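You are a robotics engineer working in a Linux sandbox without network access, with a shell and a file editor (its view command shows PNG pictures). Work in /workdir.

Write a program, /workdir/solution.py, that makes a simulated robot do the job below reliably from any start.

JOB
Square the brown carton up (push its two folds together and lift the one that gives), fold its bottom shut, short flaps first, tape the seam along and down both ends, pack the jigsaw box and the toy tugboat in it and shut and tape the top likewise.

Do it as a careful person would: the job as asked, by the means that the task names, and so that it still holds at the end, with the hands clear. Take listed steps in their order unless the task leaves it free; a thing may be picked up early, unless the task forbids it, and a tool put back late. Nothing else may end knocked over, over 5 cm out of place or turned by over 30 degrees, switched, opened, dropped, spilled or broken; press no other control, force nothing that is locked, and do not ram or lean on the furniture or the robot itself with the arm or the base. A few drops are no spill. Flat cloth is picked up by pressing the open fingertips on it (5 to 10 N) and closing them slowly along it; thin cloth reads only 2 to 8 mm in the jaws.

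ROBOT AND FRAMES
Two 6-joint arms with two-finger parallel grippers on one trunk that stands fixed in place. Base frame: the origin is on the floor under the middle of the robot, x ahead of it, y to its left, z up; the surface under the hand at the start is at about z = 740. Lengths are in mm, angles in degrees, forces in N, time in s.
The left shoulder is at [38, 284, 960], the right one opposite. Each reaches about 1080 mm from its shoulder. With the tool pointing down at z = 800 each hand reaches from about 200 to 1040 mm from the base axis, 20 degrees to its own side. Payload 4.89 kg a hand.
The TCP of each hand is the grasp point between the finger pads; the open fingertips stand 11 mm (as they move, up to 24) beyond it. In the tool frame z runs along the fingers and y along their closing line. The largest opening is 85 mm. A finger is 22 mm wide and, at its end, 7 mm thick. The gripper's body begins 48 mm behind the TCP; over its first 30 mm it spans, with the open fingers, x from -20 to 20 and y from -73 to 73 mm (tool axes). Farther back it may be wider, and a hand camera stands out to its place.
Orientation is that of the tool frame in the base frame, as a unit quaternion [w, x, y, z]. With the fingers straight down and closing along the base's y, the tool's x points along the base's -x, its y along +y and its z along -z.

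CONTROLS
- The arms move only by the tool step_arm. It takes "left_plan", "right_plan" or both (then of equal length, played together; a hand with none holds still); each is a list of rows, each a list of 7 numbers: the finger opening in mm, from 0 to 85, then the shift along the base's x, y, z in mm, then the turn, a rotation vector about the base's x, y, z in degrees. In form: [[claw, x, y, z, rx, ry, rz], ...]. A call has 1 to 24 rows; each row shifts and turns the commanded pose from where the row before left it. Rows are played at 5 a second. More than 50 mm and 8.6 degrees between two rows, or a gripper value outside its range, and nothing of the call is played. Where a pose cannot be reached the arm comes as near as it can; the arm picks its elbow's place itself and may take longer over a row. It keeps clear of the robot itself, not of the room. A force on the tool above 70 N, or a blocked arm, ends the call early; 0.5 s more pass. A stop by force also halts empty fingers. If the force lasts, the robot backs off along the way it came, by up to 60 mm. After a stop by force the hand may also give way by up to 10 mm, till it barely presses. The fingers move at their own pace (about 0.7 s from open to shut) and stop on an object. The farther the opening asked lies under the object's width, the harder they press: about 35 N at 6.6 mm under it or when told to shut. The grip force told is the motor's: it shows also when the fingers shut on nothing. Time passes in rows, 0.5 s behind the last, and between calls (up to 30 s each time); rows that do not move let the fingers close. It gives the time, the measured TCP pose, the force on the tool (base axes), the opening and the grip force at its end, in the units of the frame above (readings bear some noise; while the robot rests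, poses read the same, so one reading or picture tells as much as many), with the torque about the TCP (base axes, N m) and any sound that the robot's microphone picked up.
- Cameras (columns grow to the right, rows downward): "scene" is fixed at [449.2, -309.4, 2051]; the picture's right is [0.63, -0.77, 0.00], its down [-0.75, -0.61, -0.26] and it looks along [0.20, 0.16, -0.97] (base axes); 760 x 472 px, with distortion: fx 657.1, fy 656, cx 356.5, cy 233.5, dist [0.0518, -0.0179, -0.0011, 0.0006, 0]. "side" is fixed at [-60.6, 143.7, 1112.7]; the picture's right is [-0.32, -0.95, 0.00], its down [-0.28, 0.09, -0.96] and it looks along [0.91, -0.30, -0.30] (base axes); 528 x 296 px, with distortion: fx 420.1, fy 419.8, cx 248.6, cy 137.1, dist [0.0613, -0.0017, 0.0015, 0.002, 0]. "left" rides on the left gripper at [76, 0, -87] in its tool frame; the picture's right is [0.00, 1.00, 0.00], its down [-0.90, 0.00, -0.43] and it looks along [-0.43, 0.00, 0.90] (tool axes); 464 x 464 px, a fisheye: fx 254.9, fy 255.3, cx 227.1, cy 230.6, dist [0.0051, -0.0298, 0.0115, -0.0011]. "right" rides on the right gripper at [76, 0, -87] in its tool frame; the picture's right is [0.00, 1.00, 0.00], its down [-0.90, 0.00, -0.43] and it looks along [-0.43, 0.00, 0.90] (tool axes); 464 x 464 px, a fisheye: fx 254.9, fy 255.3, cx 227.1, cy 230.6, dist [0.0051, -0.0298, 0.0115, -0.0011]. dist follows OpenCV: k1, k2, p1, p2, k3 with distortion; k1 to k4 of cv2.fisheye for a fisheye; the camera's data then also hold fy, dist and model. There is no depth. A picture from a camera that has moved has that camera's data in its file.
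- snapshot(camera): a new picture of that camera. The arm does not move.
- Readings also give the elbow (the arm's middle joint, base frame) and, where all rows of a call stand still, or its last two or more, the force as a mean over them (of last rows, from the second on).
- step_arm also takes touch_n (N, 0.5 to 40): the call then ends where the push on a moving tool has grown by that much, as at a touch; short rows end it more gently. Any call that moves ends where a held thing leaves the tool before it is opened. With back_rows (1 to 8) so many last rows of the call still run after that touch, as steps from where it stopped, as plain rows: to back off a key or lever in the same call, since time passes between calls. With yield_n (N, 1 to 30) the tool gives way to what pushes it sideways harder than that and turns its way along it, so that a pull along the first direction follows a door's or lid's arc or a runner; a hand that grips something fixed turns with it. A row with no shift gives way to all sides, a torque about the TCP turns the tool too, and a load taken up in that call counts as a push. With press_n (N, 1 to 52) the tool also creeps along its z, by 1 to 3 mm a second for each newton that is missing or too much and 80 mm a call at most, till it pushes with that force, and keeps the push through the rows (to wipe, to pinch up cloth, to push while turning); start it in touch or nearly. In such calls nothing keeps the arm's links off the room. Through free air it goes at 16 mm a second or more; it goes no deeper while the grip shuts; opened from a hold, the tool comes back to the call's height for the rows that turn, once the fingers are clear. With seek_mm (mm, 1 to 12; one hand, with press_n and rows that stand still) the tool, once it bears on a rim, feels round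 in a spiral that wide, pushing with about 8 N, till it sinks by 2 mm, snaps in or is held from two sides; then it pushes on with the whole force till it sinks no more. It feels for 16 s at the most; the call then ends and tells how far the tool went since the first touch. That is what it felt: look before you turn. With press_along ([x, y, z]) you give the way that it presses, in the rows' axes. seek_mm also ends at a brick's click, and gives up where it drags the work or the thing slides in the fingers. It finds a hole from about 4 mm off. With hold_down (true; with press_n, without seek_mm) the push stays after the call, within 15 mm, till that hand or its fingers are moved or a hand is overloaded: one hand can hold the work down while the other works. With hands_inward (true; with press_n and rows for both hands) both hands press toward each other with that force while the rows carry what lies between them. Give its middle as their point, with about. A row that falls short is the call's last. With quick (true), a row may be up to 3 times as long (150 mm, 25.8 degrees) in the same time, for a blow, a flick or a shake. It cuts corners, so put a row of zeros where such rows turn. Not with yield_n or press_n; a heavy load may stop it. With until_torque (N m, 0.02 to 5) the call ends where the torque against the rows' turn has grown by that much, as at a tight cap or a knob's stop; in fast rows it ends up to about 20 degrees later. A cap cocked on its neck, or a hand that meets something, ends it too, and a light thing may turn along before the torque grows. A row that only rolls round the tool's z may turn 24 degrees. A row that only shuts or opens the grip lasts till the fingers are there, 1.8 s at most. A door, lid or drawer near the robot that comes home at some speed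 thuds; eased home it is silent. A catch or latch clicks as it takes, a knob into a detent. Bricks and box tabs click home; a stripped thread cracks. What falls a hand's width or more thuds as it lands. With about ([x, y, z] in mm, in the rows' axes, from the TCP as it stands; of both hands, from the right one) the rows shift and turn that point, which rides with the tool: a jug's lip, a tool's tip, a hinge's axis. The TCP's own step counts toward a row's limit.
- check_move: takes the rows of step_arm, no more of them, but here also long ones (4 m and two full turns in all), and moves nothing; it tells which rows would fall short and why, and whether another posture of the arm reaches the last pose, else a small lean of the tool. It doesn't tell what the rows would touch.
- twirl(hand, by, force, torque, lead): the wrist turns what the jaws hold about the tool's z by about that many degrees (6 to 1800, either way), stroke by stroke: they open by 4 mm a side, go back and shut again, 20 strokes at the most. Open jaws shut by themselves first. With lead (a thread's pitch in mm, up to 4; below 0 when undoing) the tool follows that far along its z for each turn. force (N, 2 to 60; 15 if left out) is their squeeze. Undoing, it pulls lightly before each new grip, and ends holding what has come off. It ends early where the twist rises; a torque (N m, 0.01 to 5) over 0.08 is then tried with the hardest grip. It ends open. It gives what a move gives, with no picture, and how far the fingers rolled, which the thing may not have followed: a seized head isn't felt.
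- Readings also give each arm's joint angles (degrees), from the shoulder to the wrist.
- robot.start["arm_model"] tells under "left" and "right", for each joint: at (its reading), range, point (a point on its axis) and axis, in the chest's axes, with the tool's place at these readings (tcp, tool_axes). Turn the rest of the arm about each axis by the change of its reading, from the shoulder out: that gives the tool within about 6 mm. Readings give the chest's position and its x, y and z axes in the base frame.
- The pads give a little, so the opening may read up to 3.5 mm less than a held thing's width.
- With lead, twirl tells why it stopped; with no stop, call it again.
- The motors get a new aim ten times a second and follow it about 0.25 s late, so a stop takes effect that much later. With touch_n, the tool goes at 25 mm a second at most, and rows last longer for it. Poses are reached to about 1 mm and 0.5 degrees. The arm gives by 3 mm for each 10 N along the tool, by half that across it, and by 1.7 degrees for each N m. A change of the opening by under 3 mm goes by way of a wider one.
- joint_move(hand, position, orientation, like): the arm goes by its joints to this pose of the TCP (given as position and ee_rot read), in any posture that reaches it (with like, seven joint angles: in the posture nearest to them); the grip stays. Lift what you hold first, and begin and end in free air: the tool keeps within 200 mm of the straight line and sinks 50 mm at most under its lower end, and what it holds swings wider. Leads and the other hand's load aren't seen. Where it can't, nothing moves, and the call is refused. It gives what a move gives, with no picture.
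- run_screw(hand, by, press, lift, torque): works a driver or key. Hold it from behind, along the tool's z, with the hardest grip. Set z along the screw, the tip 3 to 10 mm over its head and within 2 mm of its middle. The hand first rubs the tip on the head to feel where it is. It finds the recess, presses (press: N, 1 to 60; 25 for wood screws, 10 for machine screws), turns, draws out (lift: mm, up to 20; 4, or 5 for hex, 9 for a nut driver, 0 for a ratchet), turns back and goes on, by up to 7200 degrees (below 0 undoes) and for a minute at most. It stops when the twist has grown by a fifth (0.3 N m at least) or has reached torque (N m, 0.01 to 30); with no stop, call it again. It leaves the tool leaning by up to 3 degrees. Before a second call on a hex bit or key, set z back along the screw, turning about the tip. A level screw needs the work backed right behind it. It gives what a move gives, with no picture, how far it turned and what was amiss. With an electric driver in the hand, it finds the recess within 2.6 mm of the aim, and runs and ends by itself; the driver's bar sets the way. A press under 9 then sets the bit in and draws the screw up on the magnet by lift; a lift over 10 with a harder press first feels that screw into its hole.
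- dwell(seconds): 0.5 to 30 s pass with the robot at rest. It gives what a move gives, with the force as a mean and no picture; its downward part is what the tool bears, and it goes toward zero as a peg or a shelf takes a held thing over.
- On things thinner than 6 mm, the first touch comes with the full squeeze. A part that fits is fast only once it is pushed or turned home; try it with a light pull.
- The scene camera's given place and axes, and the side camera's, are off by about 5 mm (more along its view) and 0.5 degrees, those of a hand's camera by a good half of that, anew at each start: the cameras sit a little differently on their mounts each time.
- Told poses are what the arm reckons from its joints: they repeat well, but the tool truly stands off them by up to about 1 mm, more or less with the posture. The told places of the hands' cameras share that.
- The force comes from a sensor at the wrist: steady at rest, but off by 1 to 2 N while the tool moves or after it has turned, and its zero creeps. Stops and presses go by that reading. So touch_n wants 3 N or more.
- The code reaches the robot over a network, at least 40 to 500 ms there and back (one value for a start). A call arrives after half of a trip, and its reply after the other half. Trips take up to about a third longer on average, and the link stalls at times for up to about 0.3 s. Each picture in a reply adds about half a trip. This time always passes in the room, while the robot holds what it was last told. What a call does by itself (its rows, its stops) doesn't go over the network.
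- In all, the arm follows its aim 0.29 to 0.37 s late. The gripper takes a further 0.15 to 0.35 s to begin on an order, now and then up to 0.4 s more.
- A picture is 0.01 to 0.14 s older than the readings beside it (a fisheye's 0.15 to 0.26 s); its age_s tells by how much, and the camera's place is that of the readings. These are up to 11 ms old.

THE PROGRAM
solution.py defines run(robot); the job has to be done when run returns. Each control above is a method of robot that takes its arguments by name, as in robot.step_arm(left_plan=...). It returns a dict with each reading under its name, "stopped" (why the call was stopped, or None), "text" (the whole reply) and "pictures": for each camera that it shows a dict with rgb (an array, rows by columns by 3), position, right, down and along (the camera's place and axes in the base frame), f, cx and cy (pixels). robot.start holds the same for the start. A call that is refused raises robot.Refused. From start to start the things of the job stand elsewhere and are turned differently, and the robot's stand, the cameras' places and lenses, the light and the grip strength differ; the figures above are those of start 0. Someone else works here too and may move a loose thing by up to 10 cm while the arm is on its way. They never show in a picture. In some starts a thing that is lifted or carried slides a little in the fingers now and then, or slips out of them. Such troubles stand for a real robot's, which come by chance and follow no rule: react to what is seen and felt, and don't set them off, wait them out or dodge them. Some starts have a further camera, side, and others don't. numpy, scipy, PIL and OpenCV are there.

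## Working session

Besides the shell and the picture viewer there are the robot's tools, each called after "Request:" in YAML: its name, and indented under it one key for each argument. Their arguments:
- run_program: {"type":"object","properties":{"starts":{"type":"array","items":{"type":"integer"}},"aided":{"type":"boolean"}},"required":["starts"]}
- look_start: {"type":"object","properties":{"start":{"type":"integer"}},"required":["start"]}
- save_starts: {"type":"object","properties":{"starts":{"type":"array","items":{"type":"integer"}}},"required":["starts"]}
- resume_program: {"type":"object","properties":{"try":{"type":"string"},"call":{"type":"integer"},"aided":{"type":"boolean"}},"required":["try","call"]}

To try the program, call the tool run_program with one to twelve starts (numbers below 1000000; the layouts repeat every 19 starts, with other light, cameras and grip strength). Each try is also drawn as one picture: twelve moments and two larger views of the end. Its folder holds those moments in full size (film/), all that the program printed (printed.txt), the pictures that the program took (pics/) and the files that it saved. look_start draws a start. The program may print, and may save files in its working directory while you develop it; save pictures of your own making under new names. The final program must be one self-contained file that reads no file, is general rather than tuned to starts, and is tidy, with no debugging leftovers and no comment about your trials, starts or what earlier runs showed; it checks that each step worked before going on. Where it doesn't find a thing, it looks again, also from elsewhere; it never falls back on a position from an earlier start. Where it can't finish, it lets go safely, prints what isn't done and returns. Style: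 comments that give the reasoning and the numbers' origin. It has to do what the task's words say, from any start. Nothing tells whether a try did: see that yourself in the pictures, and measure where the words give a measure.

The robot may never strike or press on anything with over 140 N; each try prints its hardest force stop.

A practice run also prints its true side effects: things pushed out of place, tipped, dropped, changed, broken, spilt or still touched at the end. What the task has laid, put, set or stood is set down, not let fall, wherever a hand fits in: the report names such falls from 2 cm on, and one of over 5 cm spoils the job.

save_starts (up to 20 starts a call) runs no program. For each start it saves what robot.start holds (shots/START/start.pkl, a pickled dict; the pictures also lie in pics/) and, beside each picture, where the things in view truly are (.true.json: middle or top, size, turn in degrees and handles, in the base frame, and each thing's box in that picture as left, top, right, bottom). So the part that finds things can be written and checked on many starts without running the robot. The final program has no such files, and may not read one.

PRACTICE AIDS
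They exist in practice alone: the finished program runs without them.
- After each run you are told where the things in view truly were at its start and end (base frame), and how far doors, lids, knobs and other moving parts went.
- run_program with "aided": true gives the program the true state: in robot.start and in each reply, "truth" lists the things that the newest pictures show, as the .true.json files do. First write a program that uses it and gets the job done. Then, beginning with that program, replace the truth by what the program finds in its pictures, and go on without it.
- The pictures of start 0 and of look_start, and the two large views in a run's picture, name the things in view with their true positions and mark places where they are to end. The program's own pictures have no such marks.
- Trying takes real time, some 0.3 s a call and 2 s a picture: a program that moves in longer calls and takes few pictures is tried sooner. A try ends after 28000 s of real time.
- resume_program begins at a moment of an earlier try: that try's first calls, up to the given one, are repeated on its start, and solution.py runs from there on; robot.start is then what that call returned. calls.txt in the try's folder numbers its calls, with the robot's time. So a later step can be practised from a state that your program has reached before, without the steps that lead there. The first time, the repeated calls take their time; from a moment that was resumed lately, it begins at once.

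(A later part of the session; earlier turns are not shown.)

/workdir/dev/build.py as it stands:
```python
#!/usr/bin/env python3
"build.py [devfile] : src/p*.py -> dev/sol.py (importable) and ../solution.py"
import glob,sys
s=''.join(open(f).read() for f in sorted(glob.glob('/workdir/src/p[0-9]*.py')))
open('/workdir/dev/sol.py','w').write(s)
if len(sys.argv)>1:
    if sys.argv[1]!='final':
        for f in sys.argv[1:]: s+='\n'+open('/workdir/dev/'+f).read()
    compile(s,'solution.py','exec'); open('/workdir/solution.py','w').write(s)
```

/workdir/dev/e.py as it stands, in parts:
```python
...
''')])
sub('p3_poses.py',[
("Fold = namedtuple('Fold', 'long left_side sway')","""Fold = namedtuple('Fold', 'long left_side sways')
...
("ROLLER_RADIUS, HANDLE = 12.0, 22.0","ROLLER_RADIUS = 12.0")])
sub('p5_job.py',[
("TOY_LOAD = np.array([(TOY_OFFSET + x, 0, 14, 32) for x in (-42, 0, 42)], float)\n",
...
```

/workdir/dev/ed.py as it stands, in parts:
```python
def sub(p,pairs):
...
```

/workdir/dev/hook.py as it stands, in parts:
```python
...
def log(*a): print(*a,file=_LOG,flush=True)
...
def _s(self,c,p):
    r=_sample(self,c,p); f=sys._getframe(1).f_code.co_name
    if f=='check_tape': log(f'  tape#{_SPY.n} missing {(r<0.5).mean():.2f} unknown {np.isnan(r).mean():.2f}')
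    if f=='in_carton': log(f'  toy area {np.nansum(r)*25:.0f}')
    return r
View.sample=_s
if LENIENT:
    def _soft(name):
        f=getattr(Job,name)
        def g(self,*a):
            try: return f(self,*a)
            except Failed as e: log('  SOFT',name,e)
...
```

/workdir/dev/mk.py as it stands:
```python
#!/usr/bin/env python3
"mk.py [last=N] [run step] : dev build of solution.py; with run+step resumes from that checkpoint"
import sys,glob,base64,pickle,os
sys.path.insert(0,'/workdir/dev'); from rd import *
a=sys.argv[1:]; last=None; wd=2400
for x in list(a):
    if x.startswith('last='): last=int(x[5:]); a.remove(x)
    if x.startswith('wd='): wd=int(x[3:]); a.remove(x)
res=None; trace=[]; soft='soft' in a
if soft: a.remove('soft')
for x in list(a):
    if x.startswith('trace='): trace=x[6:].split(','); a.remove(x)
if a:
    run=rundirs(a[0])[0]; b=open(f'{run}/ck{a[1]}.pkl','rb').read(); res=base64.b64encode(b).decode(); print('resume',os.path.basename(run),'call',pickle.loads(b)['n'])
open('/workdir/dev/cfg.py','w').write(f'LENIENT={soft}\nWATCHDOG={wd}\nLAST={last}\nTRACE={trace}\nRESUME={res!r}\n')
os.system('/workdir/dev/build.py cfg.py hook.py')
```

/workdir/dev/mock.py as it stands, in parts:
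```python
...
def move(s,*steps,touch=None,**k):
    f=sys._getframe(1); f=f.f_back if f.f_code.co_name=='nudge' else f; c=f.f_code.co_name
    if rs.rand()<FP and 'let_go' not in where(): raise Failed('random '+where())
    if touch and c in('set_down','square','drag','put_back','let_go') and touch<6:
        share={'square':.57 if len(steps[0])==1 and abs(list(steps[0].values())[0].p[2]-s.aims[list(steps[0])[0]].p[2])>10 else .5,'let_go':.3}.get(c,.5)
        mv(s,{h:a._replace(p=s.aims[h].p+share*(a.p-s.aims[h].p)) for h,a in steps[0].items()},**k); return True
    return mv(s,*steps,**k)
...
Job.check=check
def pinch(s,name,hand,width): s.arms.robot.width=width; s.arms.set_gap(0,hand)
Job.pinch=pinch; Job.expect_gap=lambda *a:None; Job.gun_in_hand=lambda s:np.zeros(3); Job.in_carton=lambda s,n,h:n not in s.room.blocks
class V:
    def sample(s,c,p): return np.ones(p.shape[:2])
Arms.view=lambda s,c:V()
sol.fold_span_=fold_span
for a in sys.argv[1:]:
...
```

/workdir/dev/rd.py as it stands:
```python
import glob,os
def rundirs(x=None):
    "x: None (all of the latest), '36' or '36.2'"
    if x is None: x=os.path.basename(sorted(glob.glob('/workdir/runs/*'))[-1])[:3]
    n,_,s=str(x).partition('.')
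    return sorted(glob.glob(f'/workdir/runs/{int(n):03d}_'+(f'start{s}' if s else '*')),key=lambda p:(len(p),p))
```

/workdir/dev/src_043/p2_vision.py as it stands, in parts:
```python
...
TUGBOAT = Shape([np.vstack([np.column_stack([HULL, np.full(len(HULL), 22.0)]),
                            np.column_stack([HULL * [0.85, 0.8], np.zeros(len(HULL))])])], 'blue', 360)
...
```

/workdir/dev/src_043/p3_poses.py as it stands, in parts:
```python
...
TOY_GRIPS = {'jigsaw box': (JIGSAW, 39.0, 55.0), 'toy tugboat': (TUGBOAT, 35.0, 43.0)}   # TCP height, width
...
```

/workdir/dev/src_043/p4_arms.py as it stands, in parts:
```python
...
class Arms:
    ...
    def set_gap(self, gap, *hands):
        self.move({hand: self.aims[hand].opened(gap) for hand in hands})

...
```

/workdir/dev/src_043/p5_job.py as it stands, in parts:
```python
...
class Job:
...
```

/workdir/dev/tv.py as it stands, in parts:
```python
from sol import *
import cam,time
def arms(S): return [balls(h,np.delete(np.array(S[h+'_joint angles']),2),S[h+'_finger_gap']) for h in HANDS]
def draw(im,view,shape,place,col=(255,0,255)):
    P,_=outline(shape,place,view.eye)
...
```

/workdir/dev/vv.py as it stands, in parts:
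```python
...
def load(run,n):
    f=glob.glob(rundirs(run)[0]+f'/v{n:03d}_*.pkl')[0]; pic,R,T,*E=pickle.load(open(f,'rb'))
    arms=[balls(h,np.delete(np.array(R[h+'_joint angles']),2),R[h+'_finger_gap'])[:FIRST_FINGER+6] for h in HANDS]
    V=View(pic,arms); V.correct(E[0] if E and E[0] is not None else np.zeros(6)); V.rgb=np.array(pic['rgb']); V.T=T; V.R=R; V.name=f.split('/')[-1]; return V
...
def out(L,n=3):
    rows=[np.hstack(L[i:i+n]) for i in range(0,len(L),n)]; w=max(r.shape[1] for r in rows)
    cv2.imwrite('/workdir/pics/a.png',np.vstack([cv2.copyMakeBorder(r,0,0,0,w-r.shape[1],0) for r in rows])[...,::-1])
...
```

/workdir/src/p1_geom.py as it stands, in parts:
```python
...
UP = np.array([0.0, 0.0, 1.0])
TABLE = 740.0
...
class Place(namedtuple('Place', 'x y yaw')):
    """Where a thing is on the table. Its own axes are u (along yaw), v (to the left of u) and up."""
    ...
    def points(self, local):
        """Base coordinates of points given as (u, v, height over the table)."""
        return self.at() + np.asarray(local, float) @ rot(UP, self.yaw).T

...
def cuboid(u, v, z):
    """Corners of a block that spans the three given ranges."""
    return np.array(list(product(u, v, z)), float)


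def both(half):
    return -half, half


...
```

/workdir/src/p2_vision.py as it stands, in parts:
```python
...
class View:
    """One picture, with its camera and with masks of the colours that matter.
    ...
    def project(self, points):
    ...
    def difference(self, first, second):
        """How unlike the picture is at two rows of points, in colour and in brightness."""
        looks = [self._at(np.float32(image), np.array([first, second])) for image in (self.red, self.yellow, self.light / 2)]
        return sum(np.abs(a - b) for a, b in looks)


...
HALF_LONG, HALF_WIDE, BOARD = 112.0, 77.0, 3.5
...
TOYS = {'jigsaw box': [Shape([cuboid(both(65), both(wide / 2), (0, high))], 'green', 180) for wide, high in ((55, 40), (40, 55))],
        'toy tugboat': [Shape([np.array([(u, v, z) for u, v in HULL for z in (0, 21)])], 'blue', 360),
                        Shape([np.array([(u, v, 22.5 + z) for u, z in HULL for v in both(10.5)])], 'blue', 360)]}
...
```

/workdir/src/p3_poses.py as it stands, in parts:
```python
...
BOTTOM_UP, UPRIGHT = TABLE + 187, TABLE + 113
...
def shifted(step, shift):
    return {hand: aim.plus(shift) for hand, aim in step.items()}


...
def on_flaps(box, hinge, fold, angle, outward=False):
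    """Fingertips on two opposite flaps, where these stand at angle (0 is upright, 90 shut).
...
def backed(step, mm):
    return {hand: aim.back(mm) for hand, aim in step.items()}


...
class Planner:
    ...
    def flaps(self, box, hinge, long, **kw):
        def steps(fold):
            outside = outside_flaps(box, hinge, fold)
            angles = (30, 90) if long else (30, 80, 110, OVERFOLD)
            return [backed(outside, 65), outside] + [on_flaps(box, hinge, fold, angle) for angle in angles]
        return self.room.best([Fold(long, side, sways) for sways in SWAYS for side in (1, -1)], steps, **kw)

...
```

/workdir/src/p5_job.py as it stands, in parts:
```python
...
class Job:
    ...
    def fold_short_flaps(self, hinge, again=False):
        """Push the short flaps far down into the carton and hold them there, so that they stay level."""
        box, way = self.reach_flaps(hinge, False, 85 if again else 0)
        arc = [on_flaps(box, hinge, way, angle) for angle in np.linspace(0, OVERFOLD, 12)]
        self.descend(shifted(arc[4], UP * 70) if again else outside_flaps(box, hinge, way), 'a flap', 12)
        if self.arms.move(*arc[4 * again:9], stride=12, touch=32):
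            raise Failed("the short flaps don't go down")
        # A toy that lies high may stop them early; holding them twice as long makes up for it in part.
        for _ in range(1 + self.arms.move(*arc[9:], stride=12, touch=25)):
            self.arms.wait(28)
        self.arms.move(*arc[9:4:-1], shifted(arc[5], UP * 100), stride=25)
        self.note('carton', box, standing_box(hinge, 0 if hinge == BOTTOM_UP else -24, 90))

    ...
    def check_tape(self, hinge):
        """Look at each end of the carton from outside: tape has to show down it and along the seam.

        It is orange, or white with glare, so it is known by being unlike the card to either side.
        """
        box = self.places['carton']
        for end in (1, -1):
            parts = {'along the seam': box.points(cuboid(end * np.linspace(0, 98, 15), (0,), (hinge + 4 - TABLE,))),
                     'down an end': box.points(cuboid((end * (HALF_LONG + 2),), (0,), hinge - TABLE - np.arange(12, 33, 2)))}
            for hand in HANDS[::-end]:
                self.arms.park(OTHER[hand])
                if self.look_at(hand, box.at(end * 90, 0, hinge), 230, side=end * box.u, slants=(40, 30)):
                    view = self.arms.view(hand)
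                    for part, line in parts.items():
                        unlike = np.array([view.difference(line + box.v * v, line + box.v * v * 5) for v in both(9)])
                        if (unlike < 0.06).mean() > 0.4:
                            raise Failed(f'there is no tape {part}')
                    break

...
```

```bash
cd /workdir; cat src/p2_vision.py
```

```text
# ---------------------------------------------------------------- seeing

def ramp(value, low, high):
    return np.clip((value - low) / (high - low), 0, 1)


class View:
    """One picture, with its camera and with masks of the colours that matter.

    Colours are told by the logarithms of red over green and of green over blue, less those of the
    grey table. That takes out shadows, exposure and each camera's colour cast. In these terms the
    card is (0.12, 0.26) and the wooden floor (0.28, 0.12); tape, toys and gun are far stronger.
    """

    def __init__(self, picture, arms=()):
        self.eye = np.array(picture['position'], float)
        self.axes = np.array([picture[k] for k in ('right', 'down', 'along')], float)
        self.focal = np.array([picture['f'], picture.get('fy', picture['f'])])
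        self.centre = np.array([picture['cx'], picture['cy']])
        self.fisheye = picture.get('model') == 'fisheye'
        self.dist = np.array(picture.get('dist', [0.0] * 5), float)
        rgb = cv2.GaussianBlur(np.asarray(picture['rgb'], np.float32), (0, 0), 0.7) + 3
        self.light = np.log(rgb.mean(2))
        chroma = np.log(rgb[..., :2] / rgb[..., 1:])
        self.red, self.yellow = np.moveaxis(chroma - self._grey(chroma[rgb.min(2) > 60]), 2, 0)
        # Nothing is known where it is black (fingers, the fisheye's rim) or behind an arm.
        hidden = (rgb.max(2) < 34).astype(np.uint8)
        for ball in (ball for arm in arms for ball in arm):
            away = norm(ball[:3] - self.eye)
            if away > 1.5 * ball[3] and (ball[:3] - self.eye) @ self.axes[2] > 0.3 * away:
                middle = tuple(int(c) for c in np.clip(self.project(ball[:3]), -5000, 5000))
                cv2.circle(hidden, middle, int(self.focal[0] * np.arcsin(ball[3] / away) * 1.25), 1, -1)
        self.known = cv2.dilate(hidden, np.ones((3, 3), np.uint8)) == 0
        self.masks = {}

    def correct(self, error):
        """Move the camera by a shift (mm) and a turn (degrees) along its own axes."""
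        self.eye = self.eye + error[:3] @ self.axes
        self.axes = Rotation.from_rotvec(error[3:], degrees=True).as_matrix().T @ self.axes

    @staticmethod
    def _grey(chroma):
        """The commonest of the nearly neutral colours."""
        pale = chroma[::5][((chroma[::5] > -0.1) & (chroma[::5] < 0.27)).all(1)]
        if len(pale) < 100:
            return np.float32([0.09, 0.09])
        grey = np.median(pale, 0)
        for _ in range(6):
            near = np.linalg.norm(pale - grey, axis=1) < 0.07
            if near.any():
                grey = pale[near].mean(0)
        return grey

    def mask(self, colour):
        """1 where the picture has this colour, 0 where not, NaN where it can't tell."""
        if colour not in self.masks:
            r, y = self.red, self.yellow
            if colour == 'card':        # with tape on it or not; the sum is 0 for both table and floor
                m = ramp(y - 0.45 * r, 0.04, 0.16) * ramp(r, -0.12, -0.04)
            elif colour == 'red':
                m = ramp(r - 0.5 * y, 0.45, 0.75)
            elif colour == 'green':
                m = self._filled(ramp(-r, 0.12, 0.4) * ramp(y, 0.0, 0.15))
            elif colour == 'blue':
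                m = self._filled(ramp(-y, 0.12, 0.35) * ramp(-r, 0.05, 0.2))
            elif colour == 'floor':
                m = ramp(r - 0.46 * y, 0.07, 0.17) * ramp(-r, -0.7, -0.5) * ramp(-y, -0.35, -0.25)
            else:                       # white: paper is about 1.4 times as bright as the table
                tint = np.abs(y) + np.abs(r)
                m = self.light - np.median(self.light[self.known & (tint < 0.06)]) - 1.2 * tint
                m = cv2.morphologyEx(ramp(m, 0.08, 0.45), cv2.MORPH_CLOSE, np.ones((31, 31), np.uint8))  # over its print
            self.masks[colour] = np.where(self.known, m, np.nan).astype(np.float32)
        return self.masks[colour]

    def _filled(self, m):
        """Print, glare and the boat's cabin are holes in a toy's colour: fill each patch's hull."""
        solid = cv2.morphologyEx(((m > 0.5) & self.known).astype(np.uint8), cv2.MORPH_CLOSE, np.ones((5, 5), np.uint8))
        for contour in cv2.findContours(solid, cv2.RETR_EXTERNAL, cv2.CHAIN_APPROX_SIMPLE)[0]:
            cv2.fillConvexPoly(solid, cv2.convexHull(contour), 1)
        return np.maximum(m, cv2.erode(solid, np.ones((3, 3), np.uint8)))

    def project(self, points):
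        d = (points - self.eye) @ self.axes.T
        flat, depth, k = d[..., :2], d[..., 2:], self.dist
        if self.fisheye:
            r = np.linalg.norm(flat, axis=-1, keepdims=True) + 1e-9
            t = np.minimum(np.arctan2(r, depth), 1.45)
            s = t * t
            flat = flat / r * t * (1 + s * (k[0] + s * (k[1] + s * (k[2] + s * k[3]))))
        else:
            flat = np.clip(flat / np.maximum(depth, 1e-3), -1.2, 1.2)
            s = (flat * flat).sum(-1, keepdims=True)
            skew = np.array([k[3], k[2]])
            flat = flat * (1 + s * (k[0] + s * (k[1] + s * k[4])) + 2 * (flat @ skew)[..., None]) + s * skew
        return flat * self.focal + self.centre

    def _at(self, image, points):
        return cv2.remap(image, self.project(points).astype(np.float32), None, cv2.INTER_LINEAR, borderValue=np.nan)

    def sample(self, colour, points):
        """The colour's mask at the places where these points (a 2-D array of them) show."""
        return self._at(self.mask(colour), points)

    def difference(self, first, second):
        """How unlike the picture is at two rows of points, in colour and in brightness."""
        looks = [self._at(np.float32(image), np.array([first, second])) for image in (self.red, self.yellow, self.light / 2)]
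        return sum(np.abs(a - b) for a, b in looks)


# The table top within the arms' reach, as a grid with cells of GRID mm.
GRID = 5.0
GRID_POINTS = np.stack(np.meshgrid(np.arange(150, 1400, GRID), np.arange(-900, 800, GRID), [TABLE],
                                   indexing='ij'), -1)[:, :, 0]

# A thing's looks: convex parts (corners as u, v, height) of one colour, and its period in yaw.
Shape = namedtuple('Shape', 'parts colour period')
Sighting = namedtuple('Sighting', 'place match seen')


def outline(shape, place, eye):
    """Points along the shape's outline as seen from eye, and the way out at each, in its own frame."""
    eye = (eye - place.at()) @ rot(UP, place.yaw)
    spacing = np.ptp(np.vstack(shape.parts), axis=0).max() / 26
    points, normals, cones = [], [], []
    for part in shape.parts:
        sight = part.mean(0) - eye
        d = (part - eye) @ frame(sight, np.array([0.83, 0.55, 0.09]))
        flat = (d[:, :2] / np.maximum(d[:, 2:], 1) * norm(sight)).astype(np.float32)
        ring = cv2.convexHull(flat, returnPoints=False)[:, 0]
        first, second = part[ring], part[np.roll(ring, -1)]
        sides = np.cross(second - first, first - eye)
        sides *= -np.sign(sides @ sight)[:, None] / (np.linalg.norm(sides, axis=1, keepdims=True) + 1e-9)
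        cones.append(sides)
        for a, b, side in zip(first, second, sides):
            count = int(round(norm(cross(b - a, unit(a + b - 2 * eye))) / spacing))
            points += [a + (k + 0.5) / count * (b - a) for k in range(count)]
            normals += [side] * count
    points, normals = np.array(points), np.array(normals)

    def covered(mm):
        return np.any([((points + mm * normals - eye) @ sides.T < 0).all(1) for sides in cones], axis=0)
    # Keep only the points that have the thing on one side and nothing of it on the other.
    keep = covered(-2) & covered(-6) & ~covered(1) & ~covered(6)
    return points[keep], normals[keep]


def contrast(views, shape, place, trials, widths):
    """For each trial (x, y, yaw) near place: how much more of the colour lies just inside the
    outline than just outside, and what share of the outline can be seen at all."""
    score, seen = np.zeros(len(trials)), np.zeros(len(trials))
    c, s = cosd(trials[:, 2:]), sind(trials[:, 2:])
    for view in views:
        points, normals = outline(shape, place, view.eye)
        for width in widths:
            local = np.vstack([points - width * normals, points + width * normals])
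            world = np.stack([trials[:, :1] + c * local[:, 0] - s * local[:, 1],
                              trials[:, 1:2] + s * local[:, 0] + c * local[:, 1],
                              TABLE + local[:, 2] + 0 * c], -1)
            inner, outer = np.split(view.sample(shape.colour, world), 2, axis=1)
            step = np.clip(inner - outer, -1, 1)
            score += np.nan_to_num(step).mean(1)
            seen += np.isfinite(step).mean(1)
    return score / (len(views) * len(widths)), seen / (len(views) * len(widths))


def judge(views, shape, place):
    """How well the outline fits at place, to within the few mm that shapes and cameras are known."""
    score, seen = contrast(views, shape, place, np.array([place]), (3.0, 5.0, 7.0))
    return Sighting(place, score[0] / max(seen[0], 0.4), seen[0])


def refine(views, shape, place, width=12.0):
    """Fit the outline ever more finely, starting about width mm off."""
    arm = np.linalg.norm(np.vstack(shape.parts)[:, :2], axis=1).max() * 0.7
    moves = np.array(list(product((0, -1, 1, -2, 2), repeat=3)), float) * [1, 1, np.degrees(1 / arm)]
    pixel = min(norm(view.eye - place.at()) / view.focal[0] for view in views)
    for size in width * 0.6 ** np.arange(7):
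        trials = np.array(place) + moves * size / 2
        reach = max(size, 2.5 * pixel, 3.0)
        place = Place(*trials[contrast(views, shape, place, trials, (reach / 3, reach * 2 / 3, reach))[0].argmax()])
    return judge(views, shape, place)


def search(views, shape, seeds, yaws, spread):
    """The best sighting within spread mm of any seed (x, y), at any of these yaws."""
    step = min(14.0, np.ptp(np.vstack(shape.parts), axis=0).max() / 10)
    shifts = np.array(list(product(np.arange(-spread, spread + 1, step), repeat=2)))
    found = []
    for seed, yaw in product(seeds, yaws):
        trials = np.column_stack([seed + shifts, np.full(len(shifts), yaw)])
        score = contrast(views, shape, Place(*seed, yaw), trials, (step,))[0]
        found.append((score.max(), Place(*trials[score.argmax()])))
    fits = [refine(views, shape, place, step) for _, place in sorted(found, reverse=True)[:5]]
    return max(fits, key=lambda fit: fit.match * min(fit.seen, 0.8), default=None)


def calibrate(views, shape, place):
    """Find how the hands' cameras sit on their mounts, from {hand: [views]} of one thing.

    A camera's error turns with the hand while the thing stays put, so views with the hand rolled
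    opposite ways tell the two apart. Returns the thing's place and {hand: error for View.correct}.
    """
    # Unknowns: the thing's shift and turn, then each camera's. Their likely sizes keep the fit sane.
    likely = np.array([30, 30, 5] + [3, 3, 3, 0.3, 0.3, 0.3] * len(views))
    total = np.zeros(len(likely))
    for reach in (16, 10, 6, 5):
        rows, offsets = [np.diag(1 / likely)], [-total / likely]
        for k, view in ((k, view) for k, hand in enumerate(views) for view in views[hand]):
            points, normals = outline(shape, place, view.eye)
            points, normals = place.points(points), normals @ rot(UP, place.yaw).T
            across = view.sample(shape.colour, points + np.linspace(-reach, reach, 21)[:, None, None] * normals)
            clean = np.isfinite(across).all(0) & (across[:3].min(0) > 0.7) & (across[-3:].max(0) < 0.3)
            # How the outline moves outward in the picture with each unknown.
            row = np.zeros((len(points), len(likely)))
            row[:, :2] = normals[:, :2]
            row[:, 2] = np.radians(np.cross(points - place.at(), normals)[:, 2])
            row[:, 3 + 6 * k:6 + 6 * k] = -normals @ view.axes.T
            row[:, 6 + 6 * k:9 + 6 * k] = -np.radians(np.cross(points - view.eye, normals) @ view.axes.T)
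            offset = (across.mean(0) - 0.5) * 2.1 * reach
            weight = 0.5 / (1 + (offset[clean] / (reach / 3)) ** 2) ** 0.5
            rows.append(row[clean] * weight[:, None])
            offsets.append(offset[clean] * weight)
        step = np.linalg.lstsq(np.vstack(rows), np.concatenate(offsets), rcond=None)[0]
        total += step
        place = Place(*(place + step[:3]))
        for k, hand in enumerate(views):
            for view in views[hand]:
                view.correct(step[3 + 6 * k:9 + 6 * k])
    return place, dict(zip(views, total[3:].reshape(-1, 6)))


def patches(view, shape, limit=4):
    """Middles (x, y) of those patches of the shape's colour whose size is nearest to the shape's."""
    part = np.vstack(shape.parts) if shape.colour == 'card' else shape.parts[0]
    grid = GRID_POINTS + UP * part[:, 2].max() * 0.8
    solid = (np.nan_to_num(view.sample(shape.colour, grid)) > 0.5).astype(np.uint8)
    _, _, stats, middles = cv2.connectedComponentsWithStats(solid)
    size = np.log(stats[1:, cv2.CC_STAT_AREA] * GRID ** 2 / cv2.contourArea(cv2.convexHull(np.float32(part[:, :2]))))
    return [GRID_POINTS[0, 0, :2] + GRID * middles[1 + i][::-1]
            for i in np.argsort(np.abs(size))[:limit] if -1.6 < size[i] < 1.6]


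def table_edges(views, known_spot):
    """The straight borders between table and floor, as (inward normal, offset), the longest first."""
    # Glare hides the floor in places, but where any view has it there is no table.
    floor = np.fmax.reduce([view.sample('floor', GRID_POINTS) for view in views])
    # Colours blend into the floor's along the rim of anything red: drop such thin lines.
    broad = cv2.morphologyEx(np.nan_to_num(floor), cv2.MORPH_OPEN, np.ones((4, 4), np.uint8))
    slope = np.stack(np.gradient(cv2.GaussianBlur(broad + 0 * floor, (5, 5), 1.0)), -1)
    steep = np.nan_to_num(np.linalg.norm(slope, axis=-1)) > 0.1
    points, slope = GRID_POINTS[steep], slope[steep]
    bare = known_spot - GRID_POINTS[broad > 0.5]
    lines = []
    for angle in range(360):
        inward = heading(angle)
        drop, depth = -slope @ inward[:2], (known_spot - points) @ inward
        facing = (drop > cosd(25) * np.linalg.norm(slope, axis=1)) & (depth > 60)
        # Summed over a strip, the drop of the floor's mask is the length of the border within it.
        lengths = np.bincount((depth[facing] / GRID).astype(int), drop[facing] * GRID, 160)[:160]
        lengths = np.convolve(lengths, np.ones(4), 'same')
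        # Glare on the floor has borders too; the table ends no farther out than where floor first shows.
        ahead = (np.abs(bare @ heading(angle + 90)) < 120) & (bare @ inward > 0)
        area = np.cumsum(np.bincount((bare[ahead] @ inward / GRID).astype(int), minlength=160)[:160]) * GRID ** 2
        lengths[area > 240 * 30] = 0
        lines.append((lengths.max(), angle, known_spot @ inward - lengths.argmax() * GRID))
    longest = max(lines)[1]
    sides = [max(line for line in lines if abs(wrap(line[1] - longest - turn)) <= 2) for turn in (0, 90, -90)]
    return [(heading(angle), offset) for length, angle, offset in sides if length > 100]


# ---------------------------------------------------------------- the things

# The carton, measured between the middles of its 3.5 mm board. It lies flat as two layers; the
# lower one has the front wall at its left. u runs from the left fold to the right one.
HALF_LONG, HALF_WIDE, BOARD = 112.0, 77.0, 3.5
HALF_WALL, FLAP = 56.5, 75.0
HALF_TUBE = HALF_WALL + FLAP
LONG_HINGES, SHORT_HINGES = 220.0, 150.0    # between the walls' hinge lines, inside the board
FLAP_INSET = 4.0            # a flap is this much narrower than its wall, on either side
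SHORT_HINGE_DROP = 4.0      # the short flaps hinge lower, so that the long ones shut over them
LONG_FLAP_HALF = LONG_HINGES / 2 - FLAP_INSET
FLAT_CARTON = Shape([cuboid(both(186), both(HALF_TUBE), (0, 10))], 'card', 180)


def panels(opening, upper=(0, 0), lower=(0, 0)):
    """Walls and flaps of the carton, standing, about its middle.

    upper and lower are the angles of the (long, short) flaps at either end: 0 is open, 90 shut.
    """
    parts = []
    long_wall, short_wall = heading(0) * LONG_HINGES / 2, heading(opening) * SHORT_HINGES / 2
    for kind, (wall, offset) in enumerate(((long_wall, short_wall), (short_wall, long_wall))):
        along, hinge = unit(wall), HALF_WALL - kind * SHORT_HINGE_DROP
        for middle in (offset, -offset):
            out = unit(middle - along * (middle @ along))
            parts.append(middle + cuboid(both(norm(wall)), (0, BOARD), both(hinge)) @ [along, out, UP])
            for end, angle in ((UP, upper[kind]), (-UP, lower[kind])):
                axes = [along, out * cosd(angle) + end * sind(angle), end * cosd(angle) - out * sind(angle)]
                parts.append(middle + end * hinge + cuboid(both(norm(wall) - FLAP_INSET), (0, BOARD), (0, FLAP)) @ axes)
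    return parts


def lying_tube(opening):
    """The opened carton, lying on its front wall."""
    middle = UP * (SHORT_HINGES / 2 * sind(opening) + BOARD)
    return Shape([part[:, [0, 2, 1]] + middle for part in panels(opening)], 'card', 360)


def standing_box(hinge, long=90, short=90, opening=90):
    """The squared carton; its upper long flaps hinge at z = hinge, and the flaps there are at these angles."""
    lower = (90, 90) if hinge - TABLE < HALF_TUBE else (0, 0)
    return Shape([part + UP * (hinge - TABLE - HALF_WALL) for part in panels(opening, (long, short), lower)],
                 'card', 180)


# Each toy as it lies at first, and on its side, as it may lie after a fall. The boat is known by its hull.
HULL = [(u, side * v) for u, v in ((-53, 15), (-25, 20), (8, 22.5), (32, 15), (53, 1)) for side in (-1, 1)]
TOYS = {'jigsaw box': [Shape([cuboid(both(65), both(wide / 2), (0, high))], 'green', 180) for wide, high in ((55, 40), (40, 55))],
        'toy tugboat': [Shape([np.array([(u, v, z) for u, v in HULL for z in (0, 21)])], 'blue', 360),
                        Shape([np.array([(u, v, 22.5 + z) for u, z in HULL for v in both(10.5)])], 'blue', 360)]}

# The gun lies on its side, u toward its nose. Red are the hub of its roll and its handle.
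GUN_MIDDLE = 29.0                               # height of its middle plane
GUN_HUB = np.array([36.5, 7.0, 0.0])            # from here on: about that plane
GUN_ROLLER = np.array([141.5, -50.5, 0.0])
GUN = Shape([np.array([GUN_HUB + 34 * heading(a) + UP * 2 * GUN_MIDDLE for a in range(0, 360, 20)]),
             cuboid((-153, -28), (-28, -6), (GUN_MIDDLE - 14, GUN_MIDDLE + 14))], 'red', 360)
GUN_BLOCKS = (cuboid((-20, 95), (-50, 63), (0, 58)), cuboid((95, 155), (-64, -10), (0, 58)),
              cuboid((-154, -20), (-30, -4), (0, 46)))

# The leaflet is a board that leans back from its foot (its place) over a plate.
LEAFLET = Shape([np.array([(u, v, z) for u in both(210) for v, z in ((0, 0), (135, 265))], float)], 'white', 360)
LEAFLET_BLOCKS = [cuboid(both(210), (32 * k, 195), (0, 89 * (k + 1))) for k in range(3)]
BEHIND_LEAFLET = cuboid(both(1500), (280, 400), (0, 1200))      # kept clear, for the room's wall
```

```bash
cd /workdir/dev; python3 - <<'E'
import re
def rep(f,*pairs):
    s=open(f).read()
    for a,b in pairs:
        assert a in s,(f,a); s=s.replace(a,b)
    open(f,'w').write(s)
rep('tv.py',("import cam,time\n","import cam,time\nJIGSAW,TUGBOAT=TOYS['jigsaw box'][0],TOYS['toy tugboat'][0]; TOY_GRIPS=TOYS\n"))
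rep('mock.py',("def pinch(s,name,hand,width): s.arms.robot.width=width; s.arms.set_gap(0,hand)\nJob.pinch=pinch; Job.expect_gap=lambda *a:None;","def pinch(s,name,*hands): s.arms.robot.width=np.mean(GRIP_WIDTHS[name]); s.arms.set_gap(0,*hands)\nJob.pinch=pinch; Job.expect_held=lambda *a:None;"),
 ("    def sample(s,c,p): return np.ones(p.shape[:2])\n","    def sample(s,c,p): return np.ones(p.shape[:2])\n    def difference(s,a,b): return np.ones(len(a))\n"))
rep('hook.py',("    if f=='check_tape': log(f'  tape#{_SPY.n} missing {(r<0.5).mean():.2f} unknown {np.isnan(r).mean():.2f}')\n",""),
 ("View.sample=_s\n","View.sample=_s\n_diff=View.difference\ndef _d(self,a,b):\n    r=_diff(self,a,b); log(f'  tape#{_SPY.n} alike {(r<0.06).mean():.2f} med {np.nanmedian(r):.2f} min {np.nanmin(r):.2f}'); return r\nView.difference=_d\n"))
E
./build.py; (timeout 500 python3 mock.py 0 1 2 3 4 5 6 7 8 9 > o1.txt 2>&1 & timeout 500 python3 mock.py 10 11 12 13 14 15 16 17 18 > o2.txt 2>&1; wait); cat o1.txt o2.txt | cut -c1-220
```

```text
layout 0: The carton is packed and taped.
   sim 1063 s, cpu 13 s (8, 'tape')
layout 1: The carton is packed and taped.
   sim 1035 s, cpu 11 s (8, 'tape')
layout 2: The carton is packed and taped.
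   sim 1013 s, cpu 13 s (8, 'tape')
layout 3: The carton is packed and taped.
   sim 1064 s, cpu 13 s (8, 'tape')
layout 4:     !! joints right [ 812.  -99. 1064.] None fold_short_flaps
The carton is packed and taped.
   sim 990 s, cpu 11 s (8, 'tape')
layout 5: The carton is packed and taped.
   sim 1036 s, cpu 18 s (8, 'tape')
layout 6:     !! joints left [ 729.  -82. 1064.] None fold_short_flaps
The carton is packed and taped.
   sim 1015 s, cpu 18 s (8, 'tape')
layout 7: The carton is packed and taped.
   sim 1038 s, cpu 16 s (8, 'tape')
layout 8:     !! joints right [ 832. -148. 1064.] None fold_short_flaps
The carton is packed and taped.
   sim 1102 s, cpu 13 s (8, 'tape')
layout 9: The carton is packed and taped.
   sim 1026 s, cpu 22 s (8, 'tape')
layout 10:     !! joints right [ 832. -149. 1064.] None fold_short_flaps
The carton is packed and taped.
   sim 1156 s, cpu 11 s (8, 'tape')
layout 11: The carton is packed and taped.
   sim 1056 s, cpu 14 s (8, 'tape')
layout 12: The carton is packed and taped.
   sim 1018 s, cpu 17 s (8, 'tape')
layout 13: The carton is packed and taped.
   sim 1064 s, cpu 13 s (8, 'tape')
layout 14: The carton is packed and taped.
   sim 1018 s, cpu 21 s (8, 'tape')
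layout 15: The carton is packed and taped.
   sim 978 s, cpu 18 s (8, 'tape')
layout 16:     !! joints left [ 793.   19. 1024.] None fold_short_flaps
    !! joints left [ 793.   19. 1044.] None fold_short_flaps
    !! joints left [ 793.   19. 1064.] None fold_short_flaps
    !! joints left [ 794.   21. 1035.] None travel<approach<reach_flaps<fold_long_flaps
Trouble while trying to tape the bottom: there is no way to drag the gun.
Trouble while trying to tape the bottom: there is no way to drag the gun.
Trouble while trying to tape the bottom: there is no way to drag the gun.
Not done: tape the bottom; tip the carton on its side; tip it upright; spread its top flaps; pack the jigsaw box; pack the toy tugboat; fold the short top flaps; fold the long top flaps; tape the top; put the tape gun ba
   sim 363 s, cpu 20 s (26, 'tip<stand_up')
layout 17: The carton is packed and taped.
   sim 1045 s, cpu 19 s (8, 'tape')
layout 18:     !! joints right [ 813.  -94. 1064.] None fold_short_flaps
The carton is packed and taped.
   sim 993 s, cpu 17 s (8, 'tape')
```

```bash
cd /workdir/dev; cat ed.py | head -30; python3 - <<'E'
from ed import sub
sub('p5_job.py',[("self.arms.move(*arc[9:4:-1], shifted(arc[5], UP * 100), stride=25)","self.arms.move(*arc[9:4:-1], backed(arc[5], 100), stride=25)")])
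sub('p3_poses.py',[("""            return [backed(outside, 65), outside] + [on_flaps(box, hinge, fold, angle) for angle in angles]
""","""            leaving = backed(on_flaps(box, hinge, fold, 70), 50 if long else 100)
            return [backed(outside, 65), outside, *[on_flaps(box, hinge, fold, angle) for angle in angles], leaving]
""")])
E
./build.py; (timeout 500 python3 mock.py 4 6 8 0 > o1.txt 2>&1 & timeout 500 python3 mock.py 10 16 18 > o2.txt 2>&1; wait); cat o1.txt o2.txt | cut -c1-160; timeout 200 python3 f1.py 8 16 | cut -c1-200; ls -d ../runs/* | tail -12; for r in 43.19 43.26 43.23 43.29; do ./l.sh $r 'tape#' | head -20; done
```

```text
def sub(p,pairs):
    p='/workdir/src/'+p; s=open(p).read()
    for a,b in pairs:
        if isinstance(a,tuple): i=s.index(a[0]); j=s.index(a[1],i+1); s=s[:i]+b+s[j:]
        else:
            assert a in s,a
            s=s.replace(a,b)
    open(p,'w').write(s)
layout 4: The carton is packed and taped.
   sim 1018 s, cpu 13 s (8, 'tape')
layout 6: The carton is packed and taped.
   sim 1011 s, cpu 21 s (8, 'tape')
layout 8: The carton is packed and taped.
   sim 1099 s, cpu 21 s (8, 'tape')
layout 0: The carton is packed and taped.
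   sim 1064 s, cpu 14 s (8, 'tape')
layout 10: The carton is packed and taped.
   sim 1175 s, cpu 12 s (8, 'tape')
layout 16: Trouble while trying to tape the bottom: there is no way to drag the gun.
Trouble while trying to tape the bottom: there is no way to drag the gun.
Trouble while trying to tape the bottom: there is no way to drag the gun.
Not done: tape the bottom; tip the carton on its side; tip it upright; spread its top flaps; pack the jigsaw box; pack the toy tugboat; fold the short top flaps
   sim 377 s, cpu 21 s (2, 'reach_for<drag<fetch<tape')
layout 18: The carton is packed and taped.
   sim 1002 s, cpu 17 s (8, 'tape')
../runs/042_start32
../runs/042_start35
../runs/042_start36
../runs/042_start6
../runs/043_start19
../runs/043_start20
../runs/043_start23
../runs/043_start26
../runs/043_start27
../runs/043_start29
../runs/043_start35
../runs/043_start6
##### 043_start19
  tape#197 missing 1.00 unknown 0.00
  tape#372 missing 1.00 unknown 0.00
The carton is packed and taped.
##### 043_start26
  tape#239 missing 1.00 unknown 0.00
  tape#413 missing 0.92 unknown 0.00
Trouble while trying to tape the bottom: the roller doesn't meet the carton's near end.
The carton is packed and taped.
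##### 043_start23
  tape#177 missing 1.00 unknown 0.00
  tape#351 missing 1.00 unknown 0.00
The carton is packed and taped.
##### 043_start29
  tape#202 missing 1.00 unknown 0.00
  tape#375 missing 0.92 unknown 0.00
The carton is packed and taped.Traceback (most recent call last):
  File "/workdir/dev/f1.py", line 15, in <module>
    f('carton',lambda p:P.squaring(p.moved(-75)))
    ~^^^^^^^^^^^^^^^^^^^^^^^^^^^^^^^^^^^^^^^^^^^^
  File "/workdir/dev/f1.py", line 13, in f
    try: g=home if back else P.nearer(name,p,room_at); e,ho=P.drag(name,p,g); print(i,name,'m%.0f'%m,np.round(p),'->',np.round(e),'of',np.round(g),ho.width,[(h,np.round(a.p).tolist(),round(np.degrees(np.arccos(-a.R[2,2])))) for h,a in ho.step.items()],'%.0fs'%(time.time()-t0),flush=True); job.note(name,e)
                                                                                                                                                   ^^^^^^^^
AttributeError: 'Hold' object has no attribute 'width'
```

```bash
cd /workdir/dev; sed -i 's/ho.width/ho.pinch/' f1.py; cat > t9.py <<'E'
from vv import *
L=[]
for run,n,hinge in (('43.19',197,BOTTOM_UP),('43.19',372,UPRIGHT),('43.26',239,BOTTOM_UP),('43.26',413,UPRIGHT),('43.23',177,BOTTOM_UP),('43.23',351,UPRIGHT),('43.29',202,BOTTOM_UP),('43.29',375,UPRIGHT)):
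    V=load(run,n); ck=pickle.load(open(rundirs(run)[0]+f'/ck{7 if hinge==BOTTOM_UP else 15}.pkl','rb')); box=Place(*ck['job']['places']['carton'][2]); end=1
    parts = {'seam': box.points(cuboid(end * np.linspace(0, 98, 15), (0,), (hinge + 4 - TABLE,))),
             'end': box.points(cuboid((end * (HALF_LONG + 2),), (0,), hinge - TABLE - np.arange(12, 33, 2)))}
    s=f'{run} {n}'; im=V.rgb.copy()
    for part,line in parts.items():
        u=np.array([V.difference(line+box.v*v,line+box.v*v*5) for v in both(9)])
        c=np.array([V.difference(line+box.v*v*4,line+box.v*v*7.5) for v in both(9)])
        s+=f' | {part} alike {(u<.06).mean():.2f} med {np.nanmedian(u):.2f}; ctl {(c<.06).mean():.2f} med {np.nanmedian(c):.2f}'
        for v in (-45,-9,9,45):
            for x,y in V.project(line+box.v*v): cv2.circle(im,(int(x),int(y)),1,(255,0,255),-1)
    print(s); L.append(cv2.resize(im[40:400,50:410],(300,300),interpolation=cv2.INTER_AREA))
out(L,4)
E
timeout 100 python3 t9.py; timeout 200 python3 f1.py 8 16 | cut -c1-200
```

```text
43.19 197 | seam alike 0.00 med 0.48; ctl 0.57 med 0.04 | end alike 0.00 med 0.43; ctl 0.00 med 0.09
43.19 372 | seam alike 0.00 med 0.31; ctl 0.90 med 0.02 | end alike 0.00 med 0.87; ctl 0.45 med 0.07
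43.26 239 | seam alike 0.00 med 0.27; ctl 0.77 med 0.04 | end alike 0.00 med 0.80; ctl 0.32 med 0.08
43.26 413 | seam alike 0.00 med 0.30; ctl 0.90 med 0.03 | end alike 0.00 med 0.89; ctl 0.09 med 0.10
43.23 177 | seam alike 0.00 med 0.35; ctl 0.37 med 0.07 | end alike 0.00 med 0.45; ctl 0.18 med 0.08
43.23 351 | seam alike 0.00 med 0.32; ctl 0.67 med 0.05 | end alike 0.00 med 0.57; ctl 0.50 med 0.06
43.29 202 | seam alike 0.00 med 0.42; ctl 0.40 med 0.07 | end alike 0.00 med 0.46; ctl 0.23 med 0.10
43.29 375 | seam alike 0.00 med 0.32; ctl 0.87 med 0.03 | end alike 0.00 med 0.85; ctl 0.27 med 0.07
8 carton m-1000 [ 821. -250.  -98.] -> [ 787. -205.  -98.] of [ 787. -205.  -98.] False [('left', [-114.0, -88.0, 34.0], 15), ('right', [106.0, 88.0, 34.0], 15)] 0s
8 spot [ 750. -205.  -10.] 14
8 jigsaw box m-1000 [991.  71. -72.] -> [928.  71. -72.] of [928.  71. -72.] False [('left', [-2.0, -0.0, 64.0], 30)] 0s
16 carton m-1000 [751.  37.  -6.] -> [729.  19. -46.] of [729.  19. -46.] False [('left', [-4.0, 112.0, 34.0], 15), ('right', [-4.0, -112.0, 34.0], 15)] 0s
16 spot [700. -16. -20.] 15
16 gun m-1000 [1104.   79.  112.] -> [1059.   60.  112.] of [974.  26.  72.] False [('left', [51.0, 31.0, 79.0], 55)] 2s
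16 gun m-1000 [1059.   60.  112.] -> [1037.    8.  112.] of [1037.    8.   52.] False [('left', [55.0, 29.0, 79.0], 55)] 1s
16 there is no way to drag the gun 0s
16 gun m-1000 [1037.    8.  112.] -> [1077.   51.  112.] of [1104.   79.  112.] False [('left', [55.0, 29.0, 79.0], 55)] 0s
16 gun m-1000 [1077.   51.  112.] -> [1104.   79.  112.] of [1104.   79.  112.] False [('left', [51.0, 31.0, 79.0], 55)] 0s
```

View /workdir/pics/a.png

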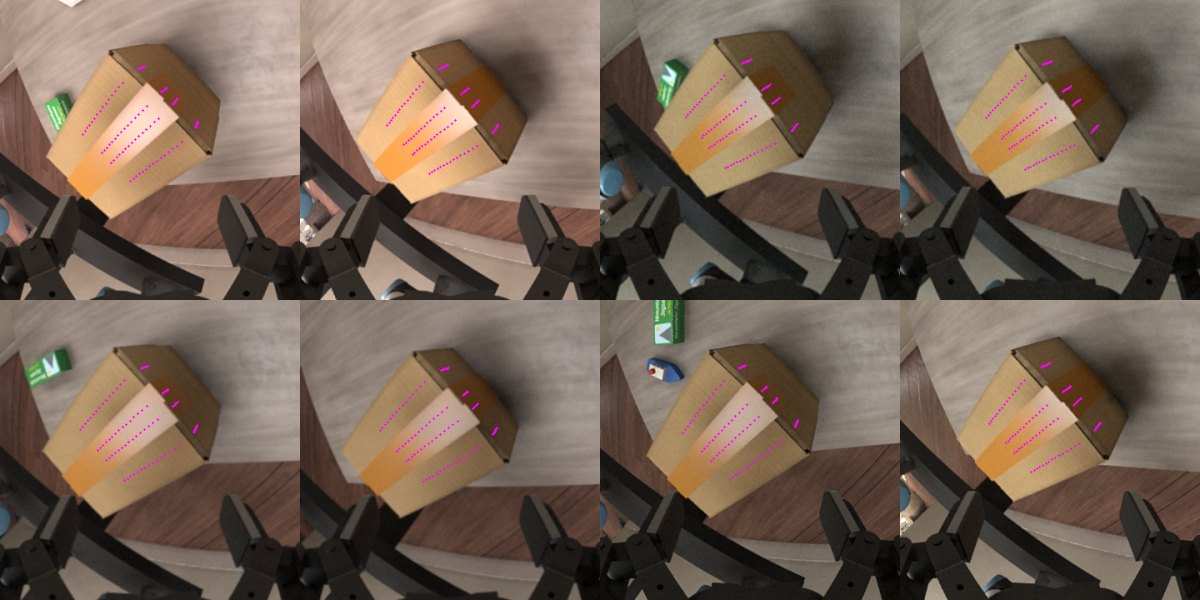

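```bash
cd /workdir/dev; python3 - <<'E'
from ed import sub
sub('p5_job.py',[("if (unlike < 0.06).mean() > 0.4:","if (unlike < 0.14).mean() > 0.45:     # tape differs by 0.3 or more, bare card by 0.1")])
E
sed -i 's/(r<0.06)/(r<0.14)/' hook.py; ./mk.py wd=3000; rm -rf src_044; cp -r ../src src_044
```

```text
(no output)
```

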